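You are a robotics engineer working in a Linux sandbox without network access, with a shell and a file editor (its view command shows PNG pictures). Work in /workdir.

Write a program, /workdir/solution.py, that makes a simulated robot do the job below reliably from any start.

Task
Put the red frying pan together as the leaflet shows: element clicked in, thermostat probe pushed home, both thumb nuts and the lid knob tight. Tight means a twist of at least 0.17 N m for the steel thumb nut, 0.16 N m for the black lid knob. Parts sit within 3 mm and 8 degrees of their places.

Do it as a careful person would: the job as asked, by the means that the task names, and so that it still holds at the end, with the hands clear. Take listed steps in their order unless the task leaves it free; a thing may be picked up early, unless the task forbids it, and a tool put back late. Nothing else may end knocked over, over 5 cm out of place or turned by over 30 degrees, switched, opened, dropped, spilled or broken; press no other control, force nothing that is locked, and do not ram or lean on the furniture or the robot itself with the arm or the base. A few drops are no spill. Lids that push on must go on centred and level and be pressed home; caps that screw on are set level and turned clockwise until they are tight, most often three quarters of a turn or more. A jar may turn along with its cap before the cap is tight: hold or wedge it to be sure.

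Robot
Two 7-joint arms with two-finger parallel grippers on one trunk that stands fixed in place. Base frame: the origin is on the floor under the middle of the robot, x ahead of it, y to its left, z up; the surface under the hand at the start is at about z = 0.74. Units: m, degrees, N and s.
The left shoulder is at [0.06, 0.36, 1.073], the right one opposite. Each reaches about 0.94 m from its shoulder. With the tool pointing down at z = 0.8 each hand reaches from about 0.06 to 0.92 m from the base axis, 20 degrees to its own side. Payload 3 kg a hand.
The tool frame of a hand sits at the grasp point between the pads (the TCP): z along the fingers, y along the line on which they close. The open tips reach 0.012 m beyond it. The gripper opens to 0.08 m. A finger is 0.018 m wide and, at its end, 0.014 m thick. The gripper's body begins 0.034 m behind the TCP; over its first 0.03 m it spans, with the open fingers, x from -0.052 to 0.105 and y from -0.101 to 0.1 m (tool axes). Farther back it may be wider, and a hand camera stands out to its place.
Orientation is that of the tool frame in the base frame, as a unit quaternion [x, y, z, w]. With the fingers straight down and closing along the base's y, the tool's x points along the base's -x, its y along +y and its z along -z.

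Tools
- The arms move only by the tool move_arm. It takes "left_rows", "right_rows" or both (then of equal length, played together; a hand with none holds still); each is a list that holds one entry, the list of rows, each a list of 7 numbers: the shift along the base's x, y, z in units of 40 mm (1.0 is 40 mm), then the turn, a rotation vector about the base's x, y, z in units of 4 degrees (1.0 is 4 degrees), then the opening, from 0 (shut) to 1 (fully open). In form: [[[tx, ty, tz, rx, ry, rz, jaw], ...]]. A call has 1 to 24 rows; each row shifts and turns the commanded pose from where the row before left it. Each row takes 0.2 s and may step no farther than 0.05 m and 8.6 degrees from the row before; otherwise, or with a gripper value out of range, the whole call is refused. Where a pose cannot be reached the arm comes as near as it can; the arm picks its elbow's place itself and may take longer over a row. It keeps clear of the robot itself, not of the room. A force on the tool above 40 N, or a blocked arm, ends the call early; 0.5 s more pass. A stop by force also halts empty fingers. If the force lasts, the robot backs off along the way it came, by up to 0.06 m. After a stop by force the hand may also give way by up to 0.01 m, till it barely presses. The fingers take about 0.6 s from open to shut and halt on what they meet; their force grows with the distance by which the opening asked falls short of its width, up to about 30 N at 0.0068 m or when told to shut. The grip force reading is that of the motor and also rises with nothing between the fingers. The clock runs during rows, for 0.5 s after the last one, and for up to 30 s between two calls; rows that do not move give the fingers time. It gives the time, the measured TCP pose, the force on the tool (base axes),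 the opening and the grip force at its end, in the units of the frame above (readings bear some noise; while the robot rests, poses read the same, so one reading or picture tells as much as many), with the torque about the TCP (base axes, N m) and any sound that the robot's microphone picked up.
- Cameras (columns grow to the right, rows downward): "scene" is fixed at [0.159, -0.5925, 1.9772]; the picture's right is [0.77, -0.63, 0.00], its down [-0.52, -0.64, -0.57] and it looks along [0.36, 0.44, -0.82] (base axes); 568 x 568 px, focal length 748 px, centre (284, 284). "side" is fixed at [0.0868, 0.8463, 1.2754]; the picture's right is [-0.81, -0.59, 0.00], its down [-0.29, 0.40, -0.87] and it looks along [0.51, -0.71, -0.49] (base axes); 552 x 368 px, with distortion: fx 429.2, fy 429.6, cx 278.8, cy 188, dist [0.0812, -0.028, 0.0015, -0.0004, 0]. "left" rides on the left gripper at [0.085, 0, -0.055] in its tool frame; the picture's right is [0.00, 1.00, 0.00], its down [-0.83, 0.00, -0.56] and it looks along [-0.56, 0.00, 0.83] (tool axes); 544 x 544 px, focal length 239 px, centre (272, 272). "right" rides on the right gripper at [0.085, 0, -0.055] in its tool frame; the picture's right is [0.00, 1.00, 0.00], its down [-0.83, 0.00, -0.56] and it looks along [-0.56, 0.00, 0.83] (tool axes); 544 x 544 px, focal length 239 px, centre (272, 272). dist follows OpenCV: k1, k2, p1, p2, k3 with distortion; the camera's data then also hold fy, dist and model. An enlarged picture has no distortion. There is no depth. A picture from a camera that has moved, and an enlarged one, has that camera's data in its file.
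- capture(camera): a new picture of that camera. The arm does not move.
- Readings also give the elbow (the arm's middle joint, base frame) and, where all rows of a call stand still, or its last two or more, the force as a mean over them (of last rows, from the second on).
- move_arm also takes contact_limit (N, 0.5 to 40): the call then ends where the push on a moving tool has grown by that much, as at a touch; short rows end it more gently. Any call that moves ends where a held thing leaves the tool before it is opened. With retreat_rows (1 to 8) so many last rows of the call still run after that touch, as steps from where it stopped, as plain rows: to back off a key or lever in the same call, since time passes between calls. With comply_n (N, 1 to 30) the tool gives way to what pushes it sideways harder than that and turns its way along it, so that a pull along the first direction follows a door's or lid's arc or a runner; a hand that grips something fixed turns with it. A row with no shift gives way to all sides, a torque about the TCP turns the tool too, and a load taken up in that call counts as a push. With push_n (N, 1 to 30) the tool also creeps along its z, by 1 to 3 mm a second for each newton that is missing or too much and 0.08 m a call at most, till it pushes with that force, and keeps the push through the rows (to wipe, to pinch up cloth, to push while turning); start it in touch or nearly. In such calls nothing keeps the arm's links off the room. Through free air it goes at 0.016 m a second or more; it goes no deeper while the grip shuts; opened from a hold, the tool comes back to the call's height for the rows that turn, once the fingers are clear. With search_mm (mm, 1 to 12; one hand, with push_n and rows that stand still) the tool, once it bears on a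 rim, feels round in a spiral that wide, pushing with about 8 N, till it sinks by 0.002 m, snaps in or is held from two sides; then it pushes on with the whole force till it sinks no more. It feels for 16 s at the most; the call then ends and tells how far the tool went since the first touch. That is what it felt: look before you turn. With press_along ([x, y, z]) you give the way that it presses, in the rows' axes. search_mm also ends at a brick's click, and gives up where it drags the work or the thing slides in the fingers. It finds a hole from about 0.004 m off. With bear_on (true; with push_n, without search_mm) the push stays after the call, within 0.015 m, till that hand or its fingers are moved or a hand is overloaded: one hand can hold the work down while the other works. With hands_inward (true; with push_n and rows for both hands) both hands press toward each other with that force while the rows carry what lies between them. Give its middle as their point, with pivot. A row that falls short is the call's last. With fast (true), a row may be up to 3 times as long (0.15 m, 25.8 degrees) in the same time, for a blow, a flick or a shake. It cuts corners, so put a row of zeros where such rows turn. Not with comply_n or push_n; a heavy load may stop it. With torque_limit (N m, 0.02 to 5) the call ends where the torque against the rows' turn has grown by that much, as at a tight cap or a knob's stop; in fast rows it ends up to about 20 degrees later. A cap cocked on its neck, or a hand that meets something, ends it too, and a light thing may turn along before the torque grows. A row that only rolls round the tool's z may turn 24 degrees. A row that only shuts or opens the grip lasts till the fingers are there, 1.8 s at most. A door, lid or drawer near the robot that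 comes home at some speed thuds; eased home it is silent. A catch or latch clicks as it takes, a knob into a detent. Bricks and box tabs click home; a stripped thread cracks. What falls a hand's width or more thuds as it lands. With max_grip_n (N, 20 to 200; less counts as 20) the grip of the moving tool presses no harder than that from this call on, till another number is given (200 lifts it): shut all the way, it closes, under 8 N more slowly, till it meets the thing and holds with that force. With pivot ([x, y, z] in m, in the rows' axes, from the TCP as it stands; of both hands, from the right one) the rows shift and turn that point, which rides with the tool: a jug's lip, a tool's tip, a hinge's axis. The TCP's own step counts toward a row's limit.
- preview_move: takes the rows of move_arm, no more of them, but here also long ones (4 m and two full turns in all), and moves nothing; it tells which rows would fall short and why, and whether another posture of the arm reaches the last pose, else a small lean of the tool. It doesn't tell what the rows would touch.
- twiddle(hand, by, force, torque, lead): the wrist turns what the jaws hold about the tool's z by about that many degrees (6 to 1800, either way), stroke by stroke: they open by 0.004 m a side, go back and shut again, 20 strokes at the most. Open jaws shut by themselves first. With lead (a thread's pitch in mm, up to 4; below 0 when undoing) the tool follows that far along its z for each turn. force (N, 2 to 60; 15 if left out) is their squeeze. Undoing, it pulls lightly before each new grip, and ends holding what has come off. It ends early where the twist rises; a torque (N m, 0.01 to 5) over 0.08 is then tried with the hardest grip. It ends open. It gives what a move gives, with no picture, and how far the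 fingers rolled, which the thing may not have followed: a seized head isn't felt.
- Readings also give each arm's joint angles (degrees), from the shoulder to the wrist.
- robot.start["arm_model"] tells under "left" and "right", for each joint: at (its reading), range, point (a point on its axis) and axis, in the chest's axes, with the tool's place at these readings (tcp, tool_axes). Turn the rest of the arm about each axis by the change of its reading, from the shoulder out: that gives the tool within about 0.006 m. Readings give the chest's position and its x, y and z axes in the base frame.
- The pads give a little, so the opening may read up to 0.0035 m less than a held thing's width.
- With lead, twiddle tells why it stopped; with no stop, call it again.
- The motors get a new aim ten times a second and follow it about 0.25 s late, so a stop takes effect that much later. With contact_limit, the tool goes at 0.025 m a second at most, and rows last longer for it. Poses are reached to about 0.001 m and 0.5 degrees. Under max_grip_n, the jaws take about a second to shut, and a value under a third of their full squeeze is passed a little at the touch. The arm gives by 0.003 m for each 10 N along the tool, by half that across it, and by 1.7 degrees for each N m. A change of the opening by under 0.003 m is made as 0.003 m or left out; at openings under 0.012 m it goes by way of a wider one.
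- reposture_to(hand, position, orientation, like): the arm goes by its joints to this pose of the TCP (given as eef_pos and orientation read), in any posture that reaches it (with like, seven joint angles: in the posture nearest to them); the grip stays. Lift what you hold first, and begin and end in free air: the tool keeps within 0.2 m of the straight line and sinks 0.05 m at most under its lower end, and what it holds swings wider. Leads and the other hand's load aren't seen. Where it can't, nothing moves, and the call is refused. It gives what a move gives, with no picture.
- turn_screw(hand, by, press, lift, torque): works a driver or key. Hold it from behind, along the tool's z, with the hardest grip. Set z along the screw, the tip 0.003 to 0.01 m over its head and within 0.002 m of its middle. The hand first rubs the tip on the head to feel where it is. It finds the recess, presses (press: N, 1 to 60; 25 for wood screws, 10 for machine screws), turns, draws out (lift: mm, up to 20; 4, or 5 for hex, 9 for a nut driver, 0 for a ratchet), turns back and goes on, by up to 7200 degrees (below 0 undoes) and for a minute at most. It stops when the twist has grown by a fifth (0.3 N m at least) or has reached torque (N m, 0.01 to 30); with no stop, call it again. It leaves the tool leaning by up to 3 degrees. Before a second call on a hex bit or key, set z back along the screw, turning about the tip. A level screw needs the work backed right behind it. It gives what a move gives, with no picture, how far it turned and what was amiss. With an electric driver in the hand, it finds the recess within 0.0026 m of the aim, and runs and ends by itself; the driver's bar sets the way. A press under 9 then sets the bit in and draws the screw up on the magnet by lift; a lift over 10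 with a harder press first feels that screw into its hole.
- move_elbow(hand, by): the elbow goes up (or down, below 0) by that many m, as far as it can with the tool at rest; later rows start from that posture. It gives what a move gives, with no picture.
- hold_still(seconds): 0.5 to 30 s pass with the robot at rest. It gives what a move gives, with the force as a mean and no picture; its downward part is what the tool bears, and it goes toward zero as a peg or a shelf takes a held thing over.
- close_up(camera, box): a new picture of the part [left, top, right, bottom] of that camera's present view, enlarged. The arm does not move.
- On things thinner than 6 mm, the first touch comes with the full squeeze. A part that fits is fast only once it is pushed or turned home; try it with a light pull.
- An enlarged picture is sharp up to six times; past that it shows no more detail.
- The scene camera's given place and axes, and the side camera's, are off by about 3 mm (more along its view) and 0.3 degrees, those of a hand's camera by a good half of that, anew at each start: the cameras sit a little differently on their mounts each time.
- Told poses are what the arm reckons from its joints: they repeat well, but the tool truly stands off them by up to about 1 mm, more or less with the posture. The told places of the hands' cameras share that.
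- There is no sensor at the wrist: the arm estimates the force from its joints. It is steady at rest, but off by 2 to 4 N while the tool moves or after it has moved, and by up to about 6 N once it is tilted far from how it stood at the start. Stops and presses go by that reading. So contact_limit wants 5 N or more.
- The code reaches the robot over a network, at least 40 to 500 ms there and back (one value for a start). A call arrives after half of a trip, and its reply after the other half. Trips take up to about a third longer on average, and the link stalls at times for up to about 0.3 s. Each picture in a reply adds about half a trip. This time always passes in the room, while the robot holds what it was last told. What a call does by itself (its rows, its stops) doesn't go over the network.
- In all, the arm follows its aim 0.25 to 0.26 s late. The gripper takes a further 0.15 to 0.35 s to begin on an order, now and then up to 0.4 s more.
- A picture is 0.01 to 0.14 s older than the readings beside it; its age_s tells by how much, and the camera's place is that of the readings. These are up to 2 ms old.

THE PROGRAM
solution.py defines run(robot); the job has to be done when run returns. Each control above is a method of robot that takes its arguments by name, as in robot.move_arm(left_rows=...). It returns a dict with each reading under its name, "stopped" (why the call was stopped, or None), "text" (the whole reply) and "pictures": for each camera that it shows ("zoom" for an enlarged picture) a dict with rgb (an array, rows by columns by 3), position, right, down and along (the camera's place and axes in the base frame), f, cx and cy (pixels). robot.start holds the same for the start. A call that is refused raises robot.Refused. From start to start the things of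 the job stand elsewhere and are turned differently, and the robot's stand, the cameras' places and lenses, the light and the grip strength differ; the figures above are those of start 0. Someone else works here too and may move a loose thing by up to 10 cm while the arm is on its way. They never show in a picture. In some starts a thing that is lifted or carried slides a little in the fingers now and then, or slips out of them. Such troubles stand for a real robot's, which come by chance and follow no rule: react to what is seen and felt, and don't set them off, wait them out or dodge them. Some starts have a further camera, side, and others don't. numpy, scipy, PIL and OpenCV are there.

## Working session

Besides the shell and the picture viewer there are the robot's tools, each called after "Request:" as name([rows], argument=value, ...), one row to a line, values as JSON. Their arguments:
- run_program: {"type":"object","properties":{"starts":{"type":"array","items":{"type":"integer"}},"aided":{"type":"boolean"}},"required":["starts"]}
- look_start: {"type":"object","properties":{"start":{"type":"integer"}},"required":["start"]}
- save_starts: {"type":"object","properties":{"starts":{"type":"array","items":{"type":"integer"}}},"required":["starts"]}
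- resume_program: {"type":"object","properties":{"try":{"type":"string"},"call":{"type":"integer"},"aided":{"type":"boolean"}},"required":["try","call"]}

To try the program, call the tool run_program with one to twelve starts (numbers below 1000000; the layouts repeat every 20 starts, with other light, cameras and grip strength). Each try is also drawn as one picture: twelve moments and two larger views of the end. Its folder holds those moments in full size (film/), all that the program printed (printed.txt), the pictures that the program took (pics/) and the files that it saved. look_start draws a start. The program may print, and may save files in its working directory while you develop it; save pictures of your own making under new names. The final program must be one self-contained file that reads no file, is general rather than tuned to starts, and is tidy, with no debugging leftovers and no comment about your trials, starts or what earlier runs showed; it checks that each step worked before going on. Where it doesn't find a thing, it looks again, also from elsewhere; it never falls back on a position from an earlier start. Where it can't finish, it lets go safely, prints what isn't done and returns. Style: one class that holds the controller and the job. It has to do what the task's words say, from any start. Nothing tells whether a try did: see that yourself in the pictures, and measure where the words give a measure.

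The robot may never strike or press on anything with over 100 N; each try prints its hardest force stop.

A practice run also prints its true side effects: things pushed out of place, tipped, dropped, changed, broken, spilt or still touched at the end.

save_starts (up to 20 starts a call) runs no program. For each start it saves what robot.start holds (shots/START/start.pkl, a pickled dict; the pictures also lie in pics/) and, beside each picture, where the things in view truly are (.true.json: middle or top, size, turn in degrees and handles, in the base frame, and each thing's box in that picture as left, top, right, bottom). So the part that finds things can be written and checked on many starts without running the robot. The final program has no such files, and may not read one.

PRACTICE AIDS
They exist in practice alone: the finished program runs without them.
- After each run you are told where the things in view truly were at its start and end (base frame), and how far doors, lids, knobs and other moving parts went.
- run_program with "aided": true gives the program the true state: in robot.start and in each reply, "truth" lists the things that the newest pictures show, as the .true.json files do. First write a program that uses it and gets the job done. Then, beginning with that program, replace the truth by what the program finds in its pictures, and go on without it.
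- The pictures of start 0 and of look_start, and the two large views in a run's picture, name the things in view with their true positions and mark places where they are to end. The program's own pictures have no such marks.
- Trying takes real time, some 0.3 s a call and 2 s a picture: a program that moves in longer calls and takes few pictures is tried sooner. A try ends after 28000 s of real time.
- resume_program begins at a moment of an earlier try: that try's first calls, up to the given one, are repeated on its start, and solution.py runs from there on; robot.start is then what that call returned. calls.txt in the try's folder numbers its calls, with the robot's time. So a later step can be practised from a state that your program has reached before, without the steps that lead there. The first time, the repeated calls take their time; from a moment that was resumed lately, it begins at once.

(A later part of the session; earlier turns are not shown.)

```bash
cd /workdir && cat src/c_vision.py
```

```text
    # ------------------------------------------------------------ pictures

    def make_view(self, hand, picture):
        """A picture with its camera's calibrated pose and the pose of the tool that took it."""
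        told = np.eye(4)
        axes = np.array([picture["right"], picture["down"], picture["along"]], float).T
        told[:3, :3] = Rotation.from_matrix(axes).as_matrix()
        told[:3, 3] = 1000.0 * np.asarray(picture["position"])
        tool = told @ inverse(CAMERA_MOUNT)
        rgb = np.asarray(picture["rgb"], np.float32)
        blur = 0.6 if picture["f"] < 1.5 * CAMERA_F else 1.0
        return SimpleNamespace(hand=hand, rgb=rgb, tone=cv2.GaussianBlur(np.sqrt(rgb + 4.0), (0, 0), blur),
                               tool=tool, camera=tool @ self.mount[hand], opening=self.opening(hand), screens=[],
                               f=picture["f"], centre=np.array([picture["cx"], picture["cy"]]) - 0.5, size=len(rgb))

    def capture(self, hand):
        return self.make_view(hand, self.robot.capture(camera=hand)["pictures"][hand])

    def close_up(self, hand, point, radius):
        """A picture of a ball around the point, enlarged if that gains anything."""
        local = apply(inverse(self.tool(hand) @ self.mount[hand]), point)
        local[2] = max(local[2], 20.0)
        middle = CAMERA_SIZE / 2 + CAMERA_F * local[:2] / local[2]
        size = int(np.clip(2.1 * radius * CAMERA_F * norm(local) / local[2] ** 2, 92, CAMERA_SIZE))
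        if size > 0.85 * CAMERA_SIZE:
            return self.capture(hand)
        left, top = (int(np.clip(value - size / 2, 0, CAMERA_SIZE - size)) for value in middle)
        reply = self.robot.close_up(camera=hand, box=[left, top, left + size, top + size])
        return self.make_view(hand, reply["pictures"]["zoom"])

    @staticmethod
    def project(view, points):
        local = apply(inverse(view.camera), points)
        return view.centre + view.f * local[..., :2] / np.maximum(local[..., 2:], 1.0)

    def visible(self, view, points):
        """Which points lie in the picture and are not behind the hand itself or one of the view's screens."""
        pixels = self.project(view, points)
        seen = ((pixels > 3) & (pixels < view.size - 4)).all(axis=-1)
        eye = self.mount[view.hand][:3, 3]
        rays = apply(inverse(view.tool), points) - eye
        seen &= rays[..., 2] > -0.29 * rays[..., 0]
        for x in (10.0, 0.0, -10.0):
            share = (x - eye[0]) / np.minimum(rays[..., 0], -1e-6)
            across = np.abs(eye[1] + share * rays[..., 1]) - view.opening / 2
            depth = eye[2] + share * rays[..., 2]
            seen &= ~((share < 1.0) & (depth < 10.5) & (across > -2.0) & (across < 15.0 + np.maximum(0.0, -0.6 * depth)))
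        for thing in view.screens:
            seen &= ~hides(thing, view.camera[:3, 3], points)
        return seen

    @staticmethod
    def sample(image, pixels):
        pixels = pixels.astype(np.float32)
        return cv2.remap(image, pixels[..., 0], pixels[..., 1], cv2.INTER_LINEAR, borderMode=cv2.BORDER_REPLICATE)

    # ------------------------------------------------------------ fitting a shape to a picture

    def edges_in_view(self, view, form, pose):
        """The shape's edges and silhouettes in the base frame as far as the view shows them, and how many it could."""
        groups, outlines = [form.edges], []
        for corners in form.solids:
            hull = ConvexHull(self.project(view, apply(pose, corners)))
            loop = corners[np.r_[hull.vertices[::-1], hull.vertices[-1]]]
            run = np.r_[0.0, np.cumsum(np.linalg.norm(np.diff(loop, axis=0), axis=1))]
            stops = np.arange(0.5, run[-1], max(1.5, run[-1] / 120))
            places = np.stack([np.interp(stops, run, loop[:, axis]) for axis in range(3)], axis=1)
            directions = unit(np.diff(loop, axis=0))[np.searchsorted(run, stops) - 1]
            groups.append(np.c_[places, directions, np.tile([*form.outline, 0.0], (len(stops), 1))])
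            outlines.append(hull.equations)
        for index, sides in enumerate(outlines, 1):
            for other in set(range(1, len(groups))) - {index}:
                pixels = self.project(view, apply(pose, groups[other][:, :3]))
                groups[other] = groups[other][(pixels @ sides[:, :2].T + sides[:, 2]).max(axis=1) > 2.0]
        edges, eye = np.vstack(groups), (inverse(pose) @ view.camera)[:3, 3]
        edges[:, :3] += edges[:, 9:] * unit(np.cross(edges[:, 3:6], eye - edges[:, :3]))
        for faces in form.faces:
            outside = faces[:, :3] @ eye + faces[:, 3] + 0.7
            closing = (eye - edges[:, :3]) @ faces[:, :3].T
            shares = outside / np.where(np.abs(closing) < 1e-9, 1e-9, closing)
            enters = np.where(closing > -1e-9, shares, -np.inf).max(axis=1)
            leaves = np.where(closing > -1e-9, np.inf, shares).min(axis=1)
            edges = edges[enters > np.minimum(leaves, 1.0)]
        if form.well:
            floor, radius, brim = form.well
            at_brim = floor[:, :2] + (eye - floor[:, :3])[:, :2] * (brim - floor[:, 2:3]) / (eye[2] - floor[:, 2:3])
            edges = np.vstack([edges, floor[np.hypot(*at_brim.T) < radius - 1.0]])
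        edges = moved(edges, pose)
        return edges[self.visible(view, edges[:, :3])], len(edges)

    def match_edges(self, view, edges, reach):
        """Searches across each edge. Gives its normal, the way to the step found, its strength and the pixel size."""
        rays = view.camera[:3, 3] - edges[:, :3]
        normals = unit(np.cross(edges[:, 3:6], rays))
        pixel = float(np.median(np.linalg.norm(rays, axis=1))) / view.f
        reach = max(reach, 1.5 * pixel)
        half = int(reach / (0.5 * pixel)) + 3
        offsets = 0.5 * pixel * np.arange(-half, half + 1)
        across = edges[:, None, :3] + offsets[:, None] * normals[:, None]
        profile = sum(self.sample(view.tone, self.project(view, across + slide * pixel * edges[:, None, 3:6]))
                      for slide in (-1.5, 0.0, 1.5)) / 3
        steps = profile[:, 4:] - profile[:, :-4]
        offsets = offsets[2:-2]
        strength = np.where(edges[:, 6:9].any(axis=1)[:, None], np.einsum("ijk,ik->ij", steps, edges[:, 6:9]),
                            np.linalg.norm(steps, axis=2))
        before, at, after = strength[:, :-2], strength[:, 1:-1], strength[:, 2:]
        peaks = np.where((at >= before) & (at > after), np.maximum(at, 0.0), 0.0)
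        best = (peaks * np.exp(-0.7 * (offsets[1:-1] / reach) ** 2)).argmax(axis=1)
        pick = np.arange(len(edges)), best
        bend = np.minimum(before[pick] - 2 * at[pick] + after[pick], -1e-6)
        ways = offsets[best + 1] + 0.5 * pixel * np.clip(0.5 * (before[pick] - after[pick]) / bend, -0.5, 0.5)
        return normals, ways, peaks[pick], pixel

    def fit(self, views, form, expected, reach, spread, anchor=None, start=None):
        """Moves the shape, from start or else from where it is expected, until its edges lie on those of the pictures.

        spread says how far it may be off along and about the axes of anchor, a level frame at its middle
        if none is given. Gives the pose and the share of the edges that the least favourable picture bears out.
        """
        pose, middle = expected if start is None else start, apply(expected, form.middle)
        anchor = frame(*middle) if anchor is None else anchor
        axes = anchor[:3, :3].T
        doubt = np.block([[axes, np.cross(anchor[:3, 3] - middle, axes)], [np.zeros((3, 3)), axes]])
        doubt = np.vstack([doubt / np.r_[spread[:3], np.radians(spread[3:])][:, None],
                           np.r_[0.0, 0.0, 0.0, expected[:3, 2]] * (0.0 if form.period else 1000.0)])
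        prior = doubt.T @ doubt
        support = 0.0
        for scale in (1.0, 1.0, 0.6, 0.35, 0.2, 0.12):
            window, pivot = max(scale * reach, 0.5), apply(pose, form.middle)
            tables, due = [], []
            for view in views:
                edges, total = self.edges_in_view(view, form, pose)
                if len(edges) > 0.2 * total:
                    normals, ways, strength, pixel = self.match_edges(view, edges, window)
                    tables.append(np.c_[normals, np.cross(edges[:, :3] - pivot, normals), ways, strength,
                                        np.full(len(edges), pixel), np.full(len(edges), len(due))])
                    due.append(max(len(edges), 0.35 * total))
            if not tables:
                return expected, 0.0
            table = np.vstack(tables)
            rows, (ways, strength, pixel, source) = table[:, :6], table[:, 6:].T
            trust = np.clip(strength / 1.2, 0.0, 1.0) * 40.0 / len(rows) / np.maximum(0.5 * pixel, 0.15 * window) ** 2
            drift = np.r_[pivot - middle, np.radians(rotation_between(expected, pose))]
            change = np.zeros(6)
            for width in (0.8, 0.5, 0.3, 0.3):
                weights = trust / (1.0 + ((ways - rows @ change) / np.maximum(width * window, 0.6 * pixel)) ** 2) ** 2
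                change = np.linalg.solve(rows.T @ (weights[:, None] * rows) + prior,
                                         rows.T @ (weights * ways) - prior @ drift)
            pose = frame(*(pivot + change[:3])) @ turned(np.degrees(change[3:])) @ frame(*-pivot) @ pose
            agree = (np.abs(ways - rows @ change) < np.maximum(0.8 * pixel, 0.4)) & (strength > 0.45)
            support = (np.bincount(source.astype(int), agree) / due).min()
        return pose, support

    def measure(self, views, name, expected, spread=STANDING, anchor=None, least=None, trials=12):
        """The pose of a shape that lies near the expected one, from fits that start at several poses about it."""
        form, best, most = SHAPES[name], expected, 0.0
        least = least or form.least
        anchor = frame(*apply(expected, form.middle)) if anchor is None else anchor
        for trial in range(trials):
            draw = self.chance.normal(0.0, np.minimum(spread, (3.5, 3.5, 6.0, 10.0, 10.0, 2.0))) * (trial > 0)
            pose = anchor @ frame(*draw[:3]) @ turned(draw[3:]) @ inverse(anchor) @ expected
            for reach in (5.0, 1.5):
                pose, support = self.fit(views, form, expected, reach, spread, anchor, pose)
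            if support > most:
                best, most = pose, support
            if most > max(0.88 - 0.02 * trial, least + 0.1):
                break
        if most < least:
            raise Setback(f"the pictures don't show the {name} where it was expected")
        return best

    def calibrate(self, hand):
        """Finds where the camera really sits on its mount from the seams of the open finger pads."""
        pads = [PAD_EDGES * [1, -1, 1, -1, 1, -1, 1, 1, 1, 1], PAD_EDGES]
        self.mount[hand] = CAMERA_MOUNT
        views = [self.close_up(hand, apply(self.tool(hand), pad[:, :3].mean(axis=0)), 17.0) for pad in pads]
        found = []
        for view, pad in zip(views, pads):
            view.camera = CAMERA_MOUNT
            pixels = self.project(view, pad[:, :3])
            normals = unit(np.cross(pad[:, 3:6], CAMERA_MOUNT[:3, 3] - pad[:, :3]))
            across = 2.0 * unit(self.project(view, pad[:, :3] + 0.1 * normals) - pixels)
            slides = np.mgrid[-90:91:2, -90:91:2].reshape(2, -1).T
            grey, places = view.tone.mean(axis=2), pixels + slides[:, None]
            steps = self.sample(grey, places + across) - self.sample(grey, places - across)
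            slide = slides[np.clip(steps, -1.0, 1.0).sum(axis=1).argmax()]
            depth = apply(inverse(CAMERA_MOUNT), pad[:, :3])[:, 2:]
            rough = pad.copy()
            rough[:, :3] += (slide * depth / view.f) @ CAMERA_MOUNT[:3, :2].T
            normals, ways, strength, _ = self.match_edges(view, rough, 0.5)
            seen = rough[:, :3] + ways[:, None] * normals
            normals = unit(np.cross(pad[:, 3:6], CAMERA_MOUNT[:3, 3] - seen))
            found.append(np.c_[normals, np.cross(pad[:, :3], normals), ((seen - pad[:, :3]) * normals).sum(axis=1),
                               np.clip(strength, 0.0, 1.0)])
        found = np.vstack(found)
        rows, ways, trust = found[:, :6], found[:, 6], found[:, 7] * 20.0 / len(found) / 0.08 ** 2
        prior = np.diag(np.r_[3.0, 3.0, 3.0, np.radians([0.12, 0.12, 0.12])] ** -2.0)
        change = np.zeros(6)
        for width in (20.0, 1.0, 0.3, 0.15, 0.1):
            weights = trust / (1.0 + ((ways - rows @ change) / width) ** 2)
            change = np.linalg.solve(rows.T @ (weights[:, None] * rows) + prior, rows.T @ (weights * ways))
        if np.median(np.abs(ways - rows @ change)) > 0.15:
            return False
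        self.mount[hand] = inverse(frame(*change[:3]) @ turned(np.degrees(change[3:]))) @ CAMERA_MOUNT
        return True

    # ------------------------------------------------------------ searching a picture

    @staticmethod
    def channels(view):
        """Pictures of how dark, red, pale, warm, cold and light each pixel is, against the view's usual light."""
        rgb = cv2.GaussianBlur(view.rgb, (0, 0), 0.6) + 8.0
        red, green, blue = np.moveaxis(rgb, 2, 0)
        usual = np.percentile(red[:int(0.6 * len(red))], 60)
        warmth = np.log(red / blue)
        wood = np.percentile(warmth[:int(0.6 * len(red))], 85)
        dark = np.clip((0.68 - red / usual) / 0.12, -1.0, 1.0)
        return {"dark": dark,
                "red": np.clip((red - 2 * green + blue) / (red + green + blue) / 0.1 - 1.0, -1.0, 1.0),
                "pale": np.clip((0.62 * wood - warmth) / 0.12, -1.0, 1.0) * (red > 0.6 * usual),
                "warm": np.clip(warmth / 0.25, -1.0, 3.0),
                "cold": np.maximum(dark, np.clip((0.15 * wood - warmth) / 0.12, -1.0, 1.0)),
                "light": np.log(green / usual) / 0.4,
                "edge": view.tone}

    def plan_view(self, view, image, channel, xs, ys, z):
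        """The channel as it lies on a level plane; edges come as the cosine and sine of twice their direction."""
        points = np.stack([*np.meshgrid(xs, ys), np.full((len(ys), len(xs)), z)], axis=-1)
        seen = self.visible(view, points)
        flat = self.sample(image, self.project(view, points))
        if channel != "edge":
            return [(flat * seen).astype(np.float32)]
        scale = 0.25 * 2.0 / (xs[1] - xs[0])
        along_x, along_y = (cv2.Sobel(flat, -1, dx, 1 - dx, scale=scale) for dx in (1, 0))
        xx, yy, xy = ((a * b).sum(axis=2) for a, b in ((along_x, along_x), (along_y, along_y), (along_x, along_y)))
        size = (xx + yy + 0.6) / np.maximum(seen, 1e-6)
        return [cv2.GaussianBlur((part / size).astype(np.float32), (0, 0), 0.6) for part in (yy - xx, -2 * xy)]

    def candidates(self, view, form, floor, area, count):
        """The best places for the shape within area = (x0, x1, y0, y1), standing at the height floor."""
        grid, margin = form.grid, form.radius + norm(form.middle[:2]) + 10.0
        half = int(margin / grid) + 1
        xs, ys = (np.arange(low - half * grid, high + half * grid, grid) for low, high in (area[:2], area[2:]))
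        channels = self.channels(view)
        layers = [(self.plan_view(view, channels[channel], channel, xs, ys, floor + samples[0, 2]), weight, samples)
                  for channel, weight, samples in form.sketch]
        best, best_yaw = np.full((len(ys), len(xs)), -9.0, np.float32), np.zeros((len(ys), len(xs)))
        for yaw in form.yaws:
            score = 0.0
            for maps, weight, samples in layers:
                cells = np.round(apply(frame(yaw=yaw), samples[:, :3])[:, :2] / grid).astype(int) + half
                factors = [1.0]
                if len(maps) == 2:
                    doubled = 2 * (np.arctan2(samples[:, 4], samples[:, 3]) + np.radians(yaw))
                    factors = [np.cos(doubled), np.sin(doubled)]
                for flat, factor in zip(maps, factors):
                    kernel = np.zeros((2 * half + 1, 2 * half + 1), np.float32)
                    np.add.at(kernel, (cells[:, 1], cells[:, 0]), factor * weight / len(samples))
                    score = score + cv2.filter2D(flat, -1, kernel, borderType=cv2.BORDER_CONSTANT)
            best_yaw[score > best] = yaw
            best = np.maximum(best, score)
        best, found = best[half:-half, half:-half].copy(), []
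        for _ in range(count):
            row, column = np.unravel_index(best.argmax(), best.shape)
            found.append((float(best[row, column]),
                          frame(xs[column + half], ys[row + half], floor, best_yaw[row + half, column + half])))
            cv2.circle(best, (int(column), int(row)), int(0.9 * form.radius / grid), -9.0, -1)
        return found
```

```bash
cd /workdir && cat src/d_plan.py
```

```text
    # ------------------------------------------------------------ finding things

    def all_of(self, kind):
        return [thing for thing in self.things if thing.kind == kind]

    def others(self, *left_out):
        return [thing for thing in self.things if not any(thing is other for other in (self.load, *left_out))]

    def floor_at(self, place):
        """The height on which a loose thing lies there: a tray's floor or the table."""
        on_tray = any((np.abs(apply(inverse(tray.pose), place)[:2]) < (135.0, 175.0)).all()
                      for tray in self.all_of("tray"))
        return TABLE + TRAY_FLOOR * on_tray

    def guesses(self, view, kind, count, known, floor, around):
        """Poses at which the view seems to show a thing of this kind; near the place around, if that is given."""
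        form, eye = SHAPES[kind], view.camera[:3, 3]
        area = (eye[0] - 150.0, eye[0] + 220.0 + form.radius, eye[1] - 270.0, eye[1] + 270.0)
        if around is not None:
            area = (around[0] - 140.0, around[0] + 140.0, around[1] - 140.0, around[1] + 140.0)
        for score, pose in self.candidates(view, form, floor or TABLE + 2.0, area, count + 4):
            middle = apply(pose, form.middle)
            if score > 0.2 and not any(covers(thing, eye, middle) for thing in known):
                pose[2, 3] = floor or self.floor_at(middle)
                for yaw in range(0, 360 if form.period == 360.0 and kind in PARTS else 1, 90):
                    guess, support = self.fit([view], form, pose @ frame(yaw=yaw), 8.0, LEVEL)
                    if support > form.least - 0.12:
                        yield guess

    def find(self, views, kind, count, known, floor=None, around=None):
        """Up to count poses of things of this kind, other than the known things, that the views agree on."""
        form, sightings, poses = SHAPES[kind], [], []
        for guess in (pose for view in views for pose in self.guesses(view, kind, count, known, floor, around)):
            middle = apply(guess, form.middle)
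            clear = [view for view in views if self.visible(view, middle)
                     and not any(covers(thing, view.camera[:3, 3], middle) for thing in known)]
            supports = np.array([self.fit([view], form, guess, 4.0, LEVEL)[1] for view in clear])
            if supports.any() and np.percentile(supports, 70) > form.least:
                witnesses = [view for view, support in zip(clear, supports) if support > form.least]
                sightings.append(((supports - form.least + 0.2).clip(-0.1).sum(), guess, witnesses))
        for _, guess, witnesses in sorted(sightings, key=lambda sighting: -sighting[0]):
            if len(poses) < count and all(norm((guess - pose)[:2, 3]) > form.radius for pose in poses):
                for reach in (6.0, 3.0):
                    guess, _ = self.fit(witnesses, form, guess, reach, LEVEL)
                poses.append(guess)
        return poses

    def survey(self, shift):
        """Pictures of the whole work place from high up."""
        views = []
        for hand in sorted(HANDS, key=lambda hand: hand != self.hand):
            self.use(hand)
            self.jaw[hand] = FULL_OPENING
            for x, y in SURVEY_PLACES[hand]:
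                self.travel(hand, frame(x + shift[0], y + shift[1], 1085.0) @ DOWN)
                views.append(self.capture(hand))
        return views

    def take_stock(self):
        wanted = {"tray": 2, "stand": 1, "leaflet": 1, **{kind: part.count for kind, part in PARTS.items()}}
        for shift in SURVEY_SHIFTS:
            views = self.survey(shift)
            for kind, count in wanted.items():
                count -= len(self.all_of(kind))
                if count:
                    self.things += [new_thing(kind, pose) for pose in self.find(views, kind, count, self.things)]
            missing = [kind for kind, count in wanted.items() if len(self.all_of(kind)) < count]
            if not missing:
                break
        if set(missing) - {"tray", "leaflet"}:
            raise Setback(f"not found: {', '.join(missing)}")
        self.fitted["stand"] = self.all_of("stand")[0]

    def locate(self, thing):
        """Looks for a thing that isn't where it was: first close by, then everywhere."""
        place, stand = thing.pose[:3, 3].copy(), self.fitted["stand"]
        hand = min(HANDS, key=lambda hand: norm((place - SHOULDER[hand])[:2]) - 100.0 * (hand == self.hand))
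        self.use(hand)
        self.jaw[hand] = FULL_OPENING
        views = [self.look_at(hand, place, 150.0, 0.0, thing)]
        views[0].screens = []
        is_fitted = any(thing is other for other in self.fitted.values())
        apart = self.others(thing, *self.fitted.values())
        searches = [(place[2] if is_fitted else None, apart if is_fitted else self.others(thing))]
        if not is_fitted and norm((place - stand.pose[:3, 3])[:2]) < SPAN["stand"]:
            inside = self.fitted.get("pan", self.fitted.get("dish", stand)).pose[2, 3] + 4.0
            twins = [other for other in self.others(thing) if other.kind == thing.kind]
            searches += [(max(inside, stand.pose[2, 3] + 30.0), apart + twins), (place[2], apart + twins)]
        for shift in (None, *SURVEY_SHIFTS[:2]):
            if shift is not None:
                views = self.survey(shift)
            for floor, known in searches:
                for pose in self.find(views, thing.kind, 1, known, floor, place if shift is None else None):
                    turn = wrap(yaw_of(thing.pose) - yaw_of(pose), SHAPES[thing.kind].period or 1e-6)
                    return frame(*pose[:3, 3], yaw_of(thing.pose) - turn)
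        raise Setback(f"the {thing.kind} is nowhere to be seen")

    def find_again(self):
        """Brings the things that were missed up to date. The parts on the stand move with it."""
        if any(thing.missed for thing in self.fitted.values()):
            guide = self.fitted.get("pan", self.fitted["stand"])
            self.realign(SHAPES[guide.kind], guide.pose, self.locate(guide))
            for thing in self.fitted.values():
                thing.missed = False
        for thing in self.things:
            if thing.missed:
                thing.pose, thing.missed = self.locate(thing), False

    def realign(self, form, expected, found, play=1.2):
        """Moves the stand and all on it as a mark on them was found to have moved; a turn within play doesn't count."""
        turn = wrap(yaw_of(found) - yaw_of(expected))
        change = frame(*apply(found, form.middle), turn * (abs(turn) > play)) @ frame(*-apply(expected, form.middle))
        for thing in self.fitted.values():
            thing.pose = change @ thing.pose

    def screens(self, tool, subject, middle, radius):
        """The things that may stand between the tool's camera and a ball on the subject. Glass hides nothing."""
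        near = [new_thing(thing.kind, thing.pose) for thing in self.others(subject)
                if norm(thing.pose[:2, 3] - middle[:2]) < SPAN[thing.kind] + radius + 100.0
                and thing.pose[2, 3] + HEIGHT[thing.kind] > subject.pose[2, 3] + 12.0]
        held = [new_thing(self.load.kind, tool @ self.held)] if self.load else []
        return [thing for thing in near + held if thing.kind != "lid"]

    def look(self, hand, middle, radius, subject):
        view = self.close_up(hand, middle, radius + 8.0)
        view.screens = self.screens(view.tool, subject, middle, radius)
        return view

    def look_at(self, hand, middle, radius, yaw, subject, eyes=()):
        """Takes a picture of a ball on the subject from a free place in reach, on another side than the given eyes."""
        points = middle + ring(0.6 * radius, 0.0)[:, :3]

        def blindness(tool):
            if self.headroom(hand, tool) < 15.0:
                return np.inf
            view = SimpleNamespace(hand=hand, tool=tool, camera=tool @ self.mount[hand], opening=self.jaw[hand],
                                   screens=self.screens(tool, subject, middle, radius), f=CAMERA_F, size=CAMERA_SIZE,
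                                   centre=np.full(2, CAMERA_SIZE / 2))
            return 4.0 * (1.0 - self.visible(view, points).mean())

        options = []
        for turn, ahead, aside, rise in product((0, -40, 40, -90, 90, 180), (10, 55, 100), (0, -70, 70), (0, 50)):
            height = max(150.0, 1.4 * radius + 60.0) + rise
            tool = frame(*middle, yaw + turn) @ frame(85.0 - ahead, aside, height - 55.0) @ DOWN
            ray = unit((tool @ CAMERA_MOUNT)[:3, 3] - middle)
            likeness = sum(max(0.0, 1.0 - norm(ray - unit(eye - middle)) / 0.5) for eye in eyes)
            cost = 2.0 * likeness + 2.0 * (1.0 - ray[2]) + abs(turn) / 100.0 + rise / 150.0
            options.append((cost + 0.3 * self.strain(hand, tool), tool))
        _, tool = cheapest(options, blindness)
        if tool is None:
            raise Setback(f"the {hand} hand has no view of the {subject.kind}")
        self.travel(hand, tool)
        return self.look(hand, middle, radius, subject)

    def look_twice(self, hand, name, pose, yaw, subject):
        """Two pictures of a shape from different sides."""
        middle, radius = apply(pose, SHAPES[name].middle), SHAPES[name].radius
        first = self.look_at(hand, middle, radius, yaw, subject)
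        return [first, self.look_at(hand, middle, radius, yaw, subject, [first.camera[:3, 3]])]

    def confirm(self, thing, views, name, pose, spread=STANDING):
        """Measures a shape on the thing, which counts as missed if that fails."""
        thing.missed = True
        pose = self.measure(views, name, pose, spread, trials=20)
        thing.missed = False
        return pose

    # ------------------------------------------------------------ planning

    @staticmethod
    def crowding(tool, opening, things):
        """Grows as the hand comes near the things; infinite where it would touch one."""
        points, allowance = hand_points(opening)
        gap = clearance(apply(tool, points), things, allowance)
        return np.inf if gap < 0.0 else 2.0 * max(0.0, 1.0 - gap / 10.0)

    def best_turn(self, hand, kind, pose, grip, things, stations=(np.eye(4),)):
        """Of the turns that leave a part looking the same, the cost of the best to hold it at, and that turn."""
        def tools(turn):
            return [pose @ turn @ station @ grip.pose for station in stations]

        def hindrance(turn):
            first = tools(turn)[0]
            balks = sum(norm((first - other)[:3, 3]) < 15.0 and norm(rotation_between(first, other)) < 25.0
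                        for other in self.balked)
            return 3.0 * balks + max(self.crowding(tool, grip.opening, things) for tool in tools(turn))

        turns = [frame(yaw=yaw) for yaw in np.arange(0.0, 360.0, SHAPES[kind].period or 15.0)]
        return cheapest([(max(self.strain(hand, tool) for tool in tools(turn)), turn) for turn in turns], hindrance)

    def route(self, kind, start, goal, things, stations=(np.eye(4),)):
        """The cost and choice of hand and grip to take a part from start and hold it at the stations about goal."""
        def complete(route):
            taking, route.take = self.best_turn(route.hand, kind, start, route.grip, things)
            if route.take is None:
                return np.inf
            putting, route.put = self.best_turn(route.hand, kind, goal, route.grip, things, stations)
            return taking + putting

        return cheapest([(grip.cost, SimpleNamespace(hand=hand, grip=grip))
                         for hand in HANDS for grip in PARTS[kind].grips], complete)

    def turning_hand(self, kind, pose, things):
        """The cost and choice of hand and turn to screw a part down, with room to spin all the way round."""
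        grip = PARTS[kind].grips[0]
        if any(self.crowding(pose @ frame(yaw=yaw) @ grip.pose, grip.opening + 4, things) == np.inf
               for yaw in range(0, 360, 30)):
            return np.inf, None
        choices = [(*self.best_turn(hand, kind, pose, grip, things), hand) for hand in HANDS]
        cost, turn, hand = min(choices, key=lambda choice: choice[0] - 0.5 * (choice[2] == self.hand))
        return cost, None if turn is None else (hand, turn)

    def free_spot(self, thing, things, extra):
        """The nearest free, level place on or between the trays for which extra(place) is low."""
        corners = [apply(other.pose, footprint(other.kind))[:, :2] for other in self.things if other.kind != "leaflet"]
        border = ConvexHull(np.vstack(corners)).equations

        def cost(spot):
            points = apply(spot, footprint(thing.kind, 12.0))
            if (points[:, :2] @ border[:, :2].T + border[:, 2]).max() > 0.0 or clearance(points, things) < 0.0:
                return np.inf
            return max(0.0, extra(spot) - 3.0)

        x0, y0, _ = thing.pose[:3, 3]
        yaws = yaw_of(thing.pose) + np.arange(0.0, SHAPES[thing.kind].period or 1.0, 90.0)
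        places = product(x0 + np.arange(-400.0, 401.0, 20.0), y0 + np.arange(-500.0, 501.0, 20.0))
        spots = [frame(x, y, self.floor_at((x, y, 0.0)), yaw) for x, y in places
                 if (border @ (x, y, 1.0)).max() < 0.0 for yaw in yaws]
        return cheapest([(0.02 * norm((spot - thing.pose)[:2, 3]), spot) for spot in spots], cost)[1]

    def seat_of(self, step):
        return self.fitted[step.base].pose @ step.seat

    def suits(self, stand_pose):
        """Whether upright hands can do every step with the stand there."""
        whole = assembled(stand_pose)
        things = [*self.all_of("tray"), *self.all_of("leaflet"), whole["stand"]]
        for step in STEPS:
            part, goal = PARTS[step.kind], whole[step.name].pose
            if step.kind in SCREWS:
                cost = self.turning_hand(step.kind, goal, things)[0]
            else:
                cost = min(self.best_turn(hand, step.kind, goal, grip, things, part.stations)[0]
                           for hand in HANDS for grip in part.grips if grip.cost == 0.0)
            if cost == np.inf:
                return False
            things.append(whole[step.name])
        return True
```

```bash
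cd /workdir && cat src/e_job.py src/f_run.py
```

```text
    # ------------------------------------------------------------ handling things

    def use(self, hand):
        """Makes this the hand at work, with the other one out of its way."""
        if self.hand not in (None, hand):
            self.travel(self.hand, PARKING[self.hand])
        self.hand = hand

    def headroom(self, hand, tool):
        points, allowance = hand_points(round(self.jaw[hand]))
        gap = clearance(apply(tool, points), self.others(), allowance)
        if self.load:
            gap = min(gap, clearance(apply(tool @ self.held, footprint(self.load.kind)), self.others()))
        return gap

    def travel(self, hand, goal, tolerance=3.0):
        """Goes to the goal on the lowest way that keeps clear of all that is known."""
        start = self.tool(hand)
        for height in min(start[2, 3], goal[2, 3]) + np.arange(0.0, 330.0, 15.0):
            up, over = (raised(pose, max(0.0, height - pose[2, 3])) for pose in (start, goal))
            if all(self.headroom(hand, tool) > 20.0 for tool in (up, *self.between(hand, up, over, 20.0))):
                break
        self.go(hand, up, over, goal, stride=28.0 if self.load else 38.0, tolerance=tolerance)

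    def rise(self, hand, height):
        self.go(hand, raised(self.tool(hand), height), stride=12.0)

    def lower(self, hand, tool):
        """Brings the empty hand straight down to the pose, unless it meets something."""
        self.go(hand, raised(tool, self.tool(hand)[2, 3] - tool[2, 3]), tolerance=0.5)
        self.move(hand, tool, stride=5.0, contact_limit=8.0)
        if norm((self.tool(hand) - tool)[:3, 3]) > 2.5:
            self.balked.append(tool)
            raise Setback(f"the {hand} hand met something on its way down")

    def approach(self, hand, thing, grip):
        """Measures the thing from two sides and brings the open fingers around it."""
        kind, form = thing.kind, SHAPES[thing.kind]
        self.use(hand)
        self.grip, self.jaw[hand] = grip, grip.opening
        hover, tool = HEIGHT[kind] - grip.pose[2, 3] + FINGERTIP + 20.0, thing.pose @ grip.pose
        last_eye = (raised(tool, hover) @ CAMERA_MOUNT)[:3, 3]
        views = [self.look_at(hand, apply(thing.pose, form.middle), form.radius, yaw_of(tool), thing, [last_eye])]
        first = self.confirm(thing, views, kind, thing.pose)
        flipped, support = self.fit(views, form, first @ frame(yaw=180.0), 1.5, STANDING)
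        if form.period == 360.0 and support > self.fit(views, form, first, 1.5, STANDING)[1]:
            thing.pose = flipped
            raise Setback(f"the {kind} lies the other way round")
        self.travel(hand, raised(first @ grip.pose, hover))
        views.append(self.look(hand, apply(first, form.middle), form.radius, thing))
        thing.pose = self.confirm(thing, views, kind, first, SETTLING)
        self.lower(hand, thing.pose @ grip.pose)

    def grasp(self, hand, thing, grip):
        self.approach(hand, thing, grip)
        if not self.close_on(hand, grip.width):
            thing.missed = True
            self.set_jaw(hand, grip.opening)
            raise Setback(f"the fingers missed the {thing.kind}")
        self.load, self.held = thing, inverse(self.tool(hand)) @ thing.pose

    def fetch(self, thing, route):
        thing.pose = thing.pose @ route.take
        self.grasp(route.hand, thing, route.grip)
        self.rise(route.hand, 35.0)
        self.check_load(route.hand)

    def check_load(self, hand):
        """Measures how the load sits in the fingers, in which it may have slid."""
        kind, form = self.load.kind, SHAPES[self.load.kind]
        if not self.holds(hand, self.grip.width):
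            raise Setback(f"the {kind} slipped out of the fingers")
        view = self.close_up(hand, apply(self.tool(hand) @ self.held, form.middle), form.radius + 12.0)
        spread = PINCHED if self.grip.width < 6.0 else GRIPPED
        self.held = inverse(view.tool) @ self.measure([view], kind, view.tool @ self.held, spread, view.tool, 0.5, 50)

    def carrying(self, pose):
        """The pose of the tool that puts the load at this pose."""
        return pose @ inverse(self.held)

    def load_pose(self):
        return self.tool(self.hand) @ self.held

    def touch_down(self, hand, goal, lead_in):
        """Brings the load over the goal and lowers it until it bears. Gives how far above the goal it stands."""
        self.travel(hand, self.carrying(raised(goal, lead_in + 24.0)))
        self.check_load(hand)
        self.go(hand, *(self.carrying(raised(goal, lead_in + height)) for height in (24.0, 6.0)),
                stride=8.0, tolerance=0.45)
        self.move(hand, self.carrying(raised(goal, -4.0)), stride=3.0, contact_limit=6.0)
        return self.load_pose()[2, 3] - goal[2, 3]

    def let_go(self, hand):
        thing, self.load.pose, self.load = self.load, self.load_pose(), None
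        self.set_jaw(hand, self.grip.opening)
        self.rise(hand, HEIGHT[thing.kind] + thing.pose[2, 3] - self.tool(hand)[2, 3] + FINGERTIP + 12.0)

    def set_aside(self, thing, step, then):
        """Moves a part to a place from where it can be taken to its seat when the things stand as they will then."""
        now, kind, seat = self.others(thing), thing.kind, assembled(self.fitted["stand"].pose)[step.name].pose

        def effort(spot):
            onward = self.route(kind, spot, seat, then, PARTS[kind].stations)[0]
            return onward if onward == np.inf else onward + self.route(kind, thing.pose, spot, now)[0]

        spot = self.free_spot(thing, now + then, effort)
        if spot is None:
            return False
        _, route = self.route(kind, thing.pose, spot, now)
        self.fetch(thing, route)
        self.touch_down(route.hand, spot @ route.put, 2.0)
        self.let_go(route.hand)
        return True

    def back_off(self):
        """After a setback: sets down what is held, or notes that it fell, and lifts the hand."""
        hand, thing = self.hand, self.load
        if thing and self.opening(hand) > 0.5 * self.grip.width:
            self.rise(hand, 35.0)
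            held = new_grip(inverse(self.held), self.grip.width, self.grip.opening)

            def best_turn(spot):
                return self.best_turn(hand, thing.kind, spot, held, self.others())

            spot = self.free_spot(thing, self.others(), lambda spot: best_turn(spot)[0])
            spot = thing.pose if spot is None else spot @ best_turn(spot)[1]
            self.travel(hand, self.carrying(raised(spot, 40.0)))
            self.move(hand, self.carrying(raised(spot, -8.0)), stride=5.0, contact_limit=6.0)
            self.let_go(hand)
            thing.missed = True
        elif thing:
            thing.pose, thing.missed, self.load = levelled(self.load_pose()), True, None
            thing.pose[2, 3] = self.floor_at(thing.pose[:3, 3])
        self.rise(hand, 40.0)

    def persist(self, action, *arguments, tries=5):
        """Runs an action, and after each setback runs it anew."""
        for remaining in reversed(range(tries)):
            try:
                if self.unsettled:
                    self.back_off()
                    self.unsettled = False
                self.find_again()
                return action(*arguments)
            except Setback as setback:
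                self.unsettled = True
                if not remaining:
                    raise
                print(f"Trying again: {setback}")

    # ------------------------------------------------------------ getting ready

    def measure_stand(self):
        stand = self.fitted["stand"]
        hand = min(HANDS, key=lambda hand: norm(stand.pose[:3, 3] - SHOULDER[hand]) - 100.0 * (hand == self.hand))
        self.use(hand)
        views = self.look_twice(hand, "stand", stand.pose, 0.0, stand)
        found = self.confirm(stand, views, "stand", stand.pose, LEVEL)
        self.realign(SHAPES["stand"], stand.pose, found, play=0.0)

    def place_stand(self):
        """Draws the stand a little way if a step would be out of reach or too near the leaflet."""
        stand = self.fitted["stand"]
        first = stand.pose.copy()
        for _ in range(3):
            self.measure_stand()
            if self.suits(stand.pose):
                return
            around = [thing for thing in self.others(stand) if thing.kind != "tray"]

            def unfit(shift):
                pose = shifted(stand.pose, shift)
                free = clearance(apply(pose, footprint("stand")), around) > 3.0
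                return 0.0 if free and self.suits(pose) and self.suits(shifted(pose, -4.0 * unit(shift))) else np.inf

            shifts = [np.array([x, y, 0.0]) for x, y in product(np.arange(-60.0, 1.0, 6.0), np.arange(-42.0, 43.0, 6.0))]
            _, shift = cheapest([(norm(shift), shift) for shift in shifts
                                 if norm((shifted(stand.pose, shift) - first)[:2, 3]) < 45.0], unfit)
            if shift is None:
                return
            self.drag_stand(shift)

    def drag_stand(self, shift):
        """Pinches the stand's wall on the leading side and slides it over the table."""
        stand, options = self.fitted["stand"], []
        for hand, angle, yaw in product(HANDS, (90, 60, 120, 35, 145, -35, -145, -55, -125), (90, -90)):
            tool = stand.pose @ frame(yaw=angle) @ frame(83.0, 0.0, 60.0, yaw) @ DOWN
            lead = unit((tool - stand.pose)[:2, 3]) @ unit(shift[:2])
            options.append((self.strain(hand, tool) + 4.0 * (1.0 - lead), (hand, tool)))
        _, choice = cheapest(options, lambda option: self.crowding(option[1], 34, self.others(stand)))
        if choice is None:
            return
        hand, tool = choice
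        self.use(hand)
        self.jaw[hand] = 34.0
        self.travel(hand, raised(tool, 45.0))
        self.lower(hand, tool)
        if self.close_on(hand, 18.0):
            self.move(hand, shifted(tool, shift), stride=3.0, rest=3)
            stand.pose = shifted(stand.pose, (*(self.tool(hand) - tool)[:2, 3], 0.0))
        self.set_jaw(hand, 34.0)
        self.rise(hand, 45.0)

    def clear_the_way(self):
        """Sets aside the small parts that the growing pan would shut in."""
        whole = list(assembled(self.fitted["stand"].pose).values())
        for index, step in reversed(list(enumerate(STEPS))):
            if step.kind in (later.kind for later in STEPS[index + 1:]) or SPAN[step.kind] > 60.0:
                continue
            gone = {earlier.kind for earlier in STEPS[:index]} - {step.kind}
            for thing in self.all_of(step.kind):
                then = whole[:index + 1] + [other for other in self.others(thing, self.fitted["stand"])
                                            if other.kind not in gone]
                if min(grip.cost + self.best_turn(hand, step.kind, thing.pose, grip, then)[0]
                       for hand in HANDS for grip in PARTS[step.kind].grips) > 3.5:
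                    self.set_aside(thing, step, then)

    # ------------------------------------------------------------ the steps of the leaflet

    def aim(self, hand, step, yaw):
        """Measures the marks by which a step finds its seat."""
        views = None
        for name, bearer, offset in step.marks:
            thing = self.fitted[bearer]
            views = views or self.look_twice(hand, name, thing.pose @ offset, yaw, thing)
            expected = thing.pose @ offset
            self.realign(SHAPES[name], expected, self.confirm(thing, views, name, expected))

    def bring(self, thing, step):
        """Takes the part to its seat, by way of a place that both hands reach if one hand can't do it."""
        part = PARTS[step.kind]
        for _ in range(2):
            _, route = self.route(step.kind, thing.pose, self.seat_of(step), self.others(thing), part.stations)
            if route or not self.set_aside(thing, step, self.others(thing)):
                break
        if not route:
            raise Setback(f"no hand can take the {step.name} to its place")
        hand = route.hand
        self.use(hand)
        for _ in range(3):
            self.aim(hand, step, yaw_of(self.seat_of(step) @ route.put @ route.grip.pose))
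            if not self.load:
                self.fetch(thing, route)
            goal = self.seat_of(step) @ route.put @ part.stations[0]
            if self.touch_down(hand, goal, part.lead_in) > part.leeway:
                self.press(hand, 8.0, **({"search_mm": 4.0} if part.pegged else {}))
            if self.load_pose()[2, 3] - goal[2, 3] < part.leeway:
                break
            self.rise(hand, part.lead_in + 20.0)
        else:
            raise Setback(f"the {step.name} doesn't go down into its place")
        if step.kind == "element":
            self.click_in(hand, (15.0, 22.0, 28.0))
        if step.kind == "probe":
            self.push_home(hand, step)
        self.let_go(hand)

    def click_in(self, hand, forces):
        self.sounds.clear()
        for newtons in forces:
            self.press(hand, newtons)
            if self.sounds:
                break

    def push_home(self, hand, step):
        """Slides the held probe along the tongue, then pushes harder and harder until it goes no farther."""
        seat = self.seat_of(step)
        along = seat[:3, 1]

        def way_left():
            return (seat - self.load_pose())[:3, 3] @ along

        self.move(hand, shifted(self.tool(hand), (way_left() * along) + (0.0, 0.0, 0.5)), stride=3.0, contact_limit=6.0)
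        for newtons in (8.0, 12.0, 16.0, 20.0, 25.0, 30.0):
            before = way_left()
            self.press(hand, newtons, along, rows=10)
            if way_left() < -2.0 or (way_left() < 1.0 and before - way_left() < 1.0):
                break

    def tighten(self, thing, step):
        """Runs a nut or the knob down its stud until it is tight."""
        _, choice = self.turning_hand(step.kind, thing.pose, self.others(thing))
        if choice is None:
            raise Setback(f"no hand has room to turn the {step.name}")
        hand, turn = choice
        thing.pose = levelled(thing.pose) @ turn
        self.approach(hand, thing, PARTS[step.kind].grips[0])
        if not self.engaged(thing, step):
            raise Setback(f"the {step.name} isn't on its stud")
        yaw, left = yaw_of(self.tool(hand)), 360.0 * self.misplacement(thing, step)[2] / PITCH + 500.0
        while left > 10.0:
            reply = self.command("twiddle", hand=hand, by=min(left, 900.0), lead=PITCH, torque=0.3)
            left = 0.0 if reply["stopped"] else left - max(reply["fingers rolled"], 90.0)
        self.jaw[hand] = self.grip.opening
        thing.pose[2, 3] = self.seat_of(step)[2, 3]
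        if step.kind == "knob":
            self.go(hand, frame(*thing.pose[:3, 3], yaw) @ self.grip.pose, tolerance=0.5)
            self.wring_knob(hand)
        self.rise(hand, 30.0)

    def wring_knob(self, hand):
        """The lid would spin with its knob, so the hand bears down on it while it gives the last twist."""
        def twist():
            readings = [self.press(hand, 18.0, rows=1) and self.reading[f"{hand}_wrist_torque"][2] for _ in range(4)]
            return float(np.mean(readings))

        if not self.close_on(hand, self.grip.width):
            self.set_jaw(hand, self.grip.opening)
            raise Setback("the fingers missed the knob")
        self.press(hand, 18.0)
        slack = twist()
        stopped = not self.play(hand, [self.row(hand, DOWN, frame(yaw=-1.8) @ DOWN)] * 22, push_n=18.0, torque_limit=0.55)
        tight = stopped or twist() - slack > 0.2
        self.set_jaw(hand, self.grip.opening)
        if not tight:
            raise Setback("the knob still turns freely")

    def misplacement(self, thing, step):
        return apply(inverse(self.seat_of(step)), thing.pose[:3, 3])

    def engaged(self, thing, step):
        """Whether the part is in its seat or on its way into it."""
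        part, (x, y, z) = PARTS[step.kind], self.misplacement(thing, step)
        behind, above = part.stations[0][1:3, 3]
        turn = wrap(yaw_of(thing.pose) - yaw_of(self.seat_of(step)), SHAPES[step.kind].period or 1e-6)
        return (np.hypot(x, y - np.clip(y, behind, 0.0)) < 2.8 and z < above + part.leeway
                and abs(turn) < 7.0 and tilt_of(thing.pose) < 7.0)

    def seated(self, thing, step):
        _, y, z = self.misplacement(thing, step)
        return self.engaged(thing, step) and z < 2.0 and y > -2.8

    def inspect(self, thing, step):
        """Measures the part that was let go. True if it sits in its seat."""
        seat, hand = self.seat_of(step), self.hand
        views = self.look_twice(hand, step.kind, thing.pose, yaw_of(self.tool(hand)), thing)
        expected = frame(*seat[:3, 3], yaw_of(thing.pose))
        thing.pose = self.confirm(thing, views, step.kind, expected, SETTLING)
        if step.kind == "probe" or not self.seated(thing, step):
            self.measure_stand()
        return self.seated(thing, step)

    def fit_part(self, thing, step):
        if not self.engaged(thing, step):
            self.bring(thing, step)
        if step.kind in SCREWS:
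            self.tighten(thing, step)
        if not self.inspect(thing, step):
            raise Setback(f"the {step.name} doesn't sit right")
        thing.pose = levelled(thing.pose)
        self.fitted[step.name] = thing

    def choose(self, step):
        """The loose part that is easiest to take to the step's seat."""
        def cost(thing):
            return self.route(step.kind, thing.pose, self.seat_of(step), self.others(thing), PARTS[step.kind].stations)[0]

        return min((thing for thing in self.others(*self.fitted.values()) if thing.kind == step.kind), key=cost)

    def work(self):
        try:
            for hand in reversed(HANDS):
                self.use(hand)
                self.calibrate(hand)
            self.persist(self.take_stock, tries=2)
            self.persist(self.place_stand)
            self.persist(self.clear_the_way)
            for step in STEPS:
                self.persist(self.fit_part, self.choose(step), step)
        except Setback as setback:
            print(f"Not done: {', '.join(step.name for step in STEPS if step.name not in self.fitted)} ({setback})")
        self.leave()

    def leave(self):
        """Lets go of what is still held and takes the hand away."""
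        for _ in range(3):
            try:
                if self.unsettled:
                    self.back_off()
                return self.travel(self.hand, PARKING[self.hand])
            except Setback as setback:
                self.unsettled = True
                print(f"While leaving: {setback}")


def run(robot):
    PanAssembler(robot).work()
```

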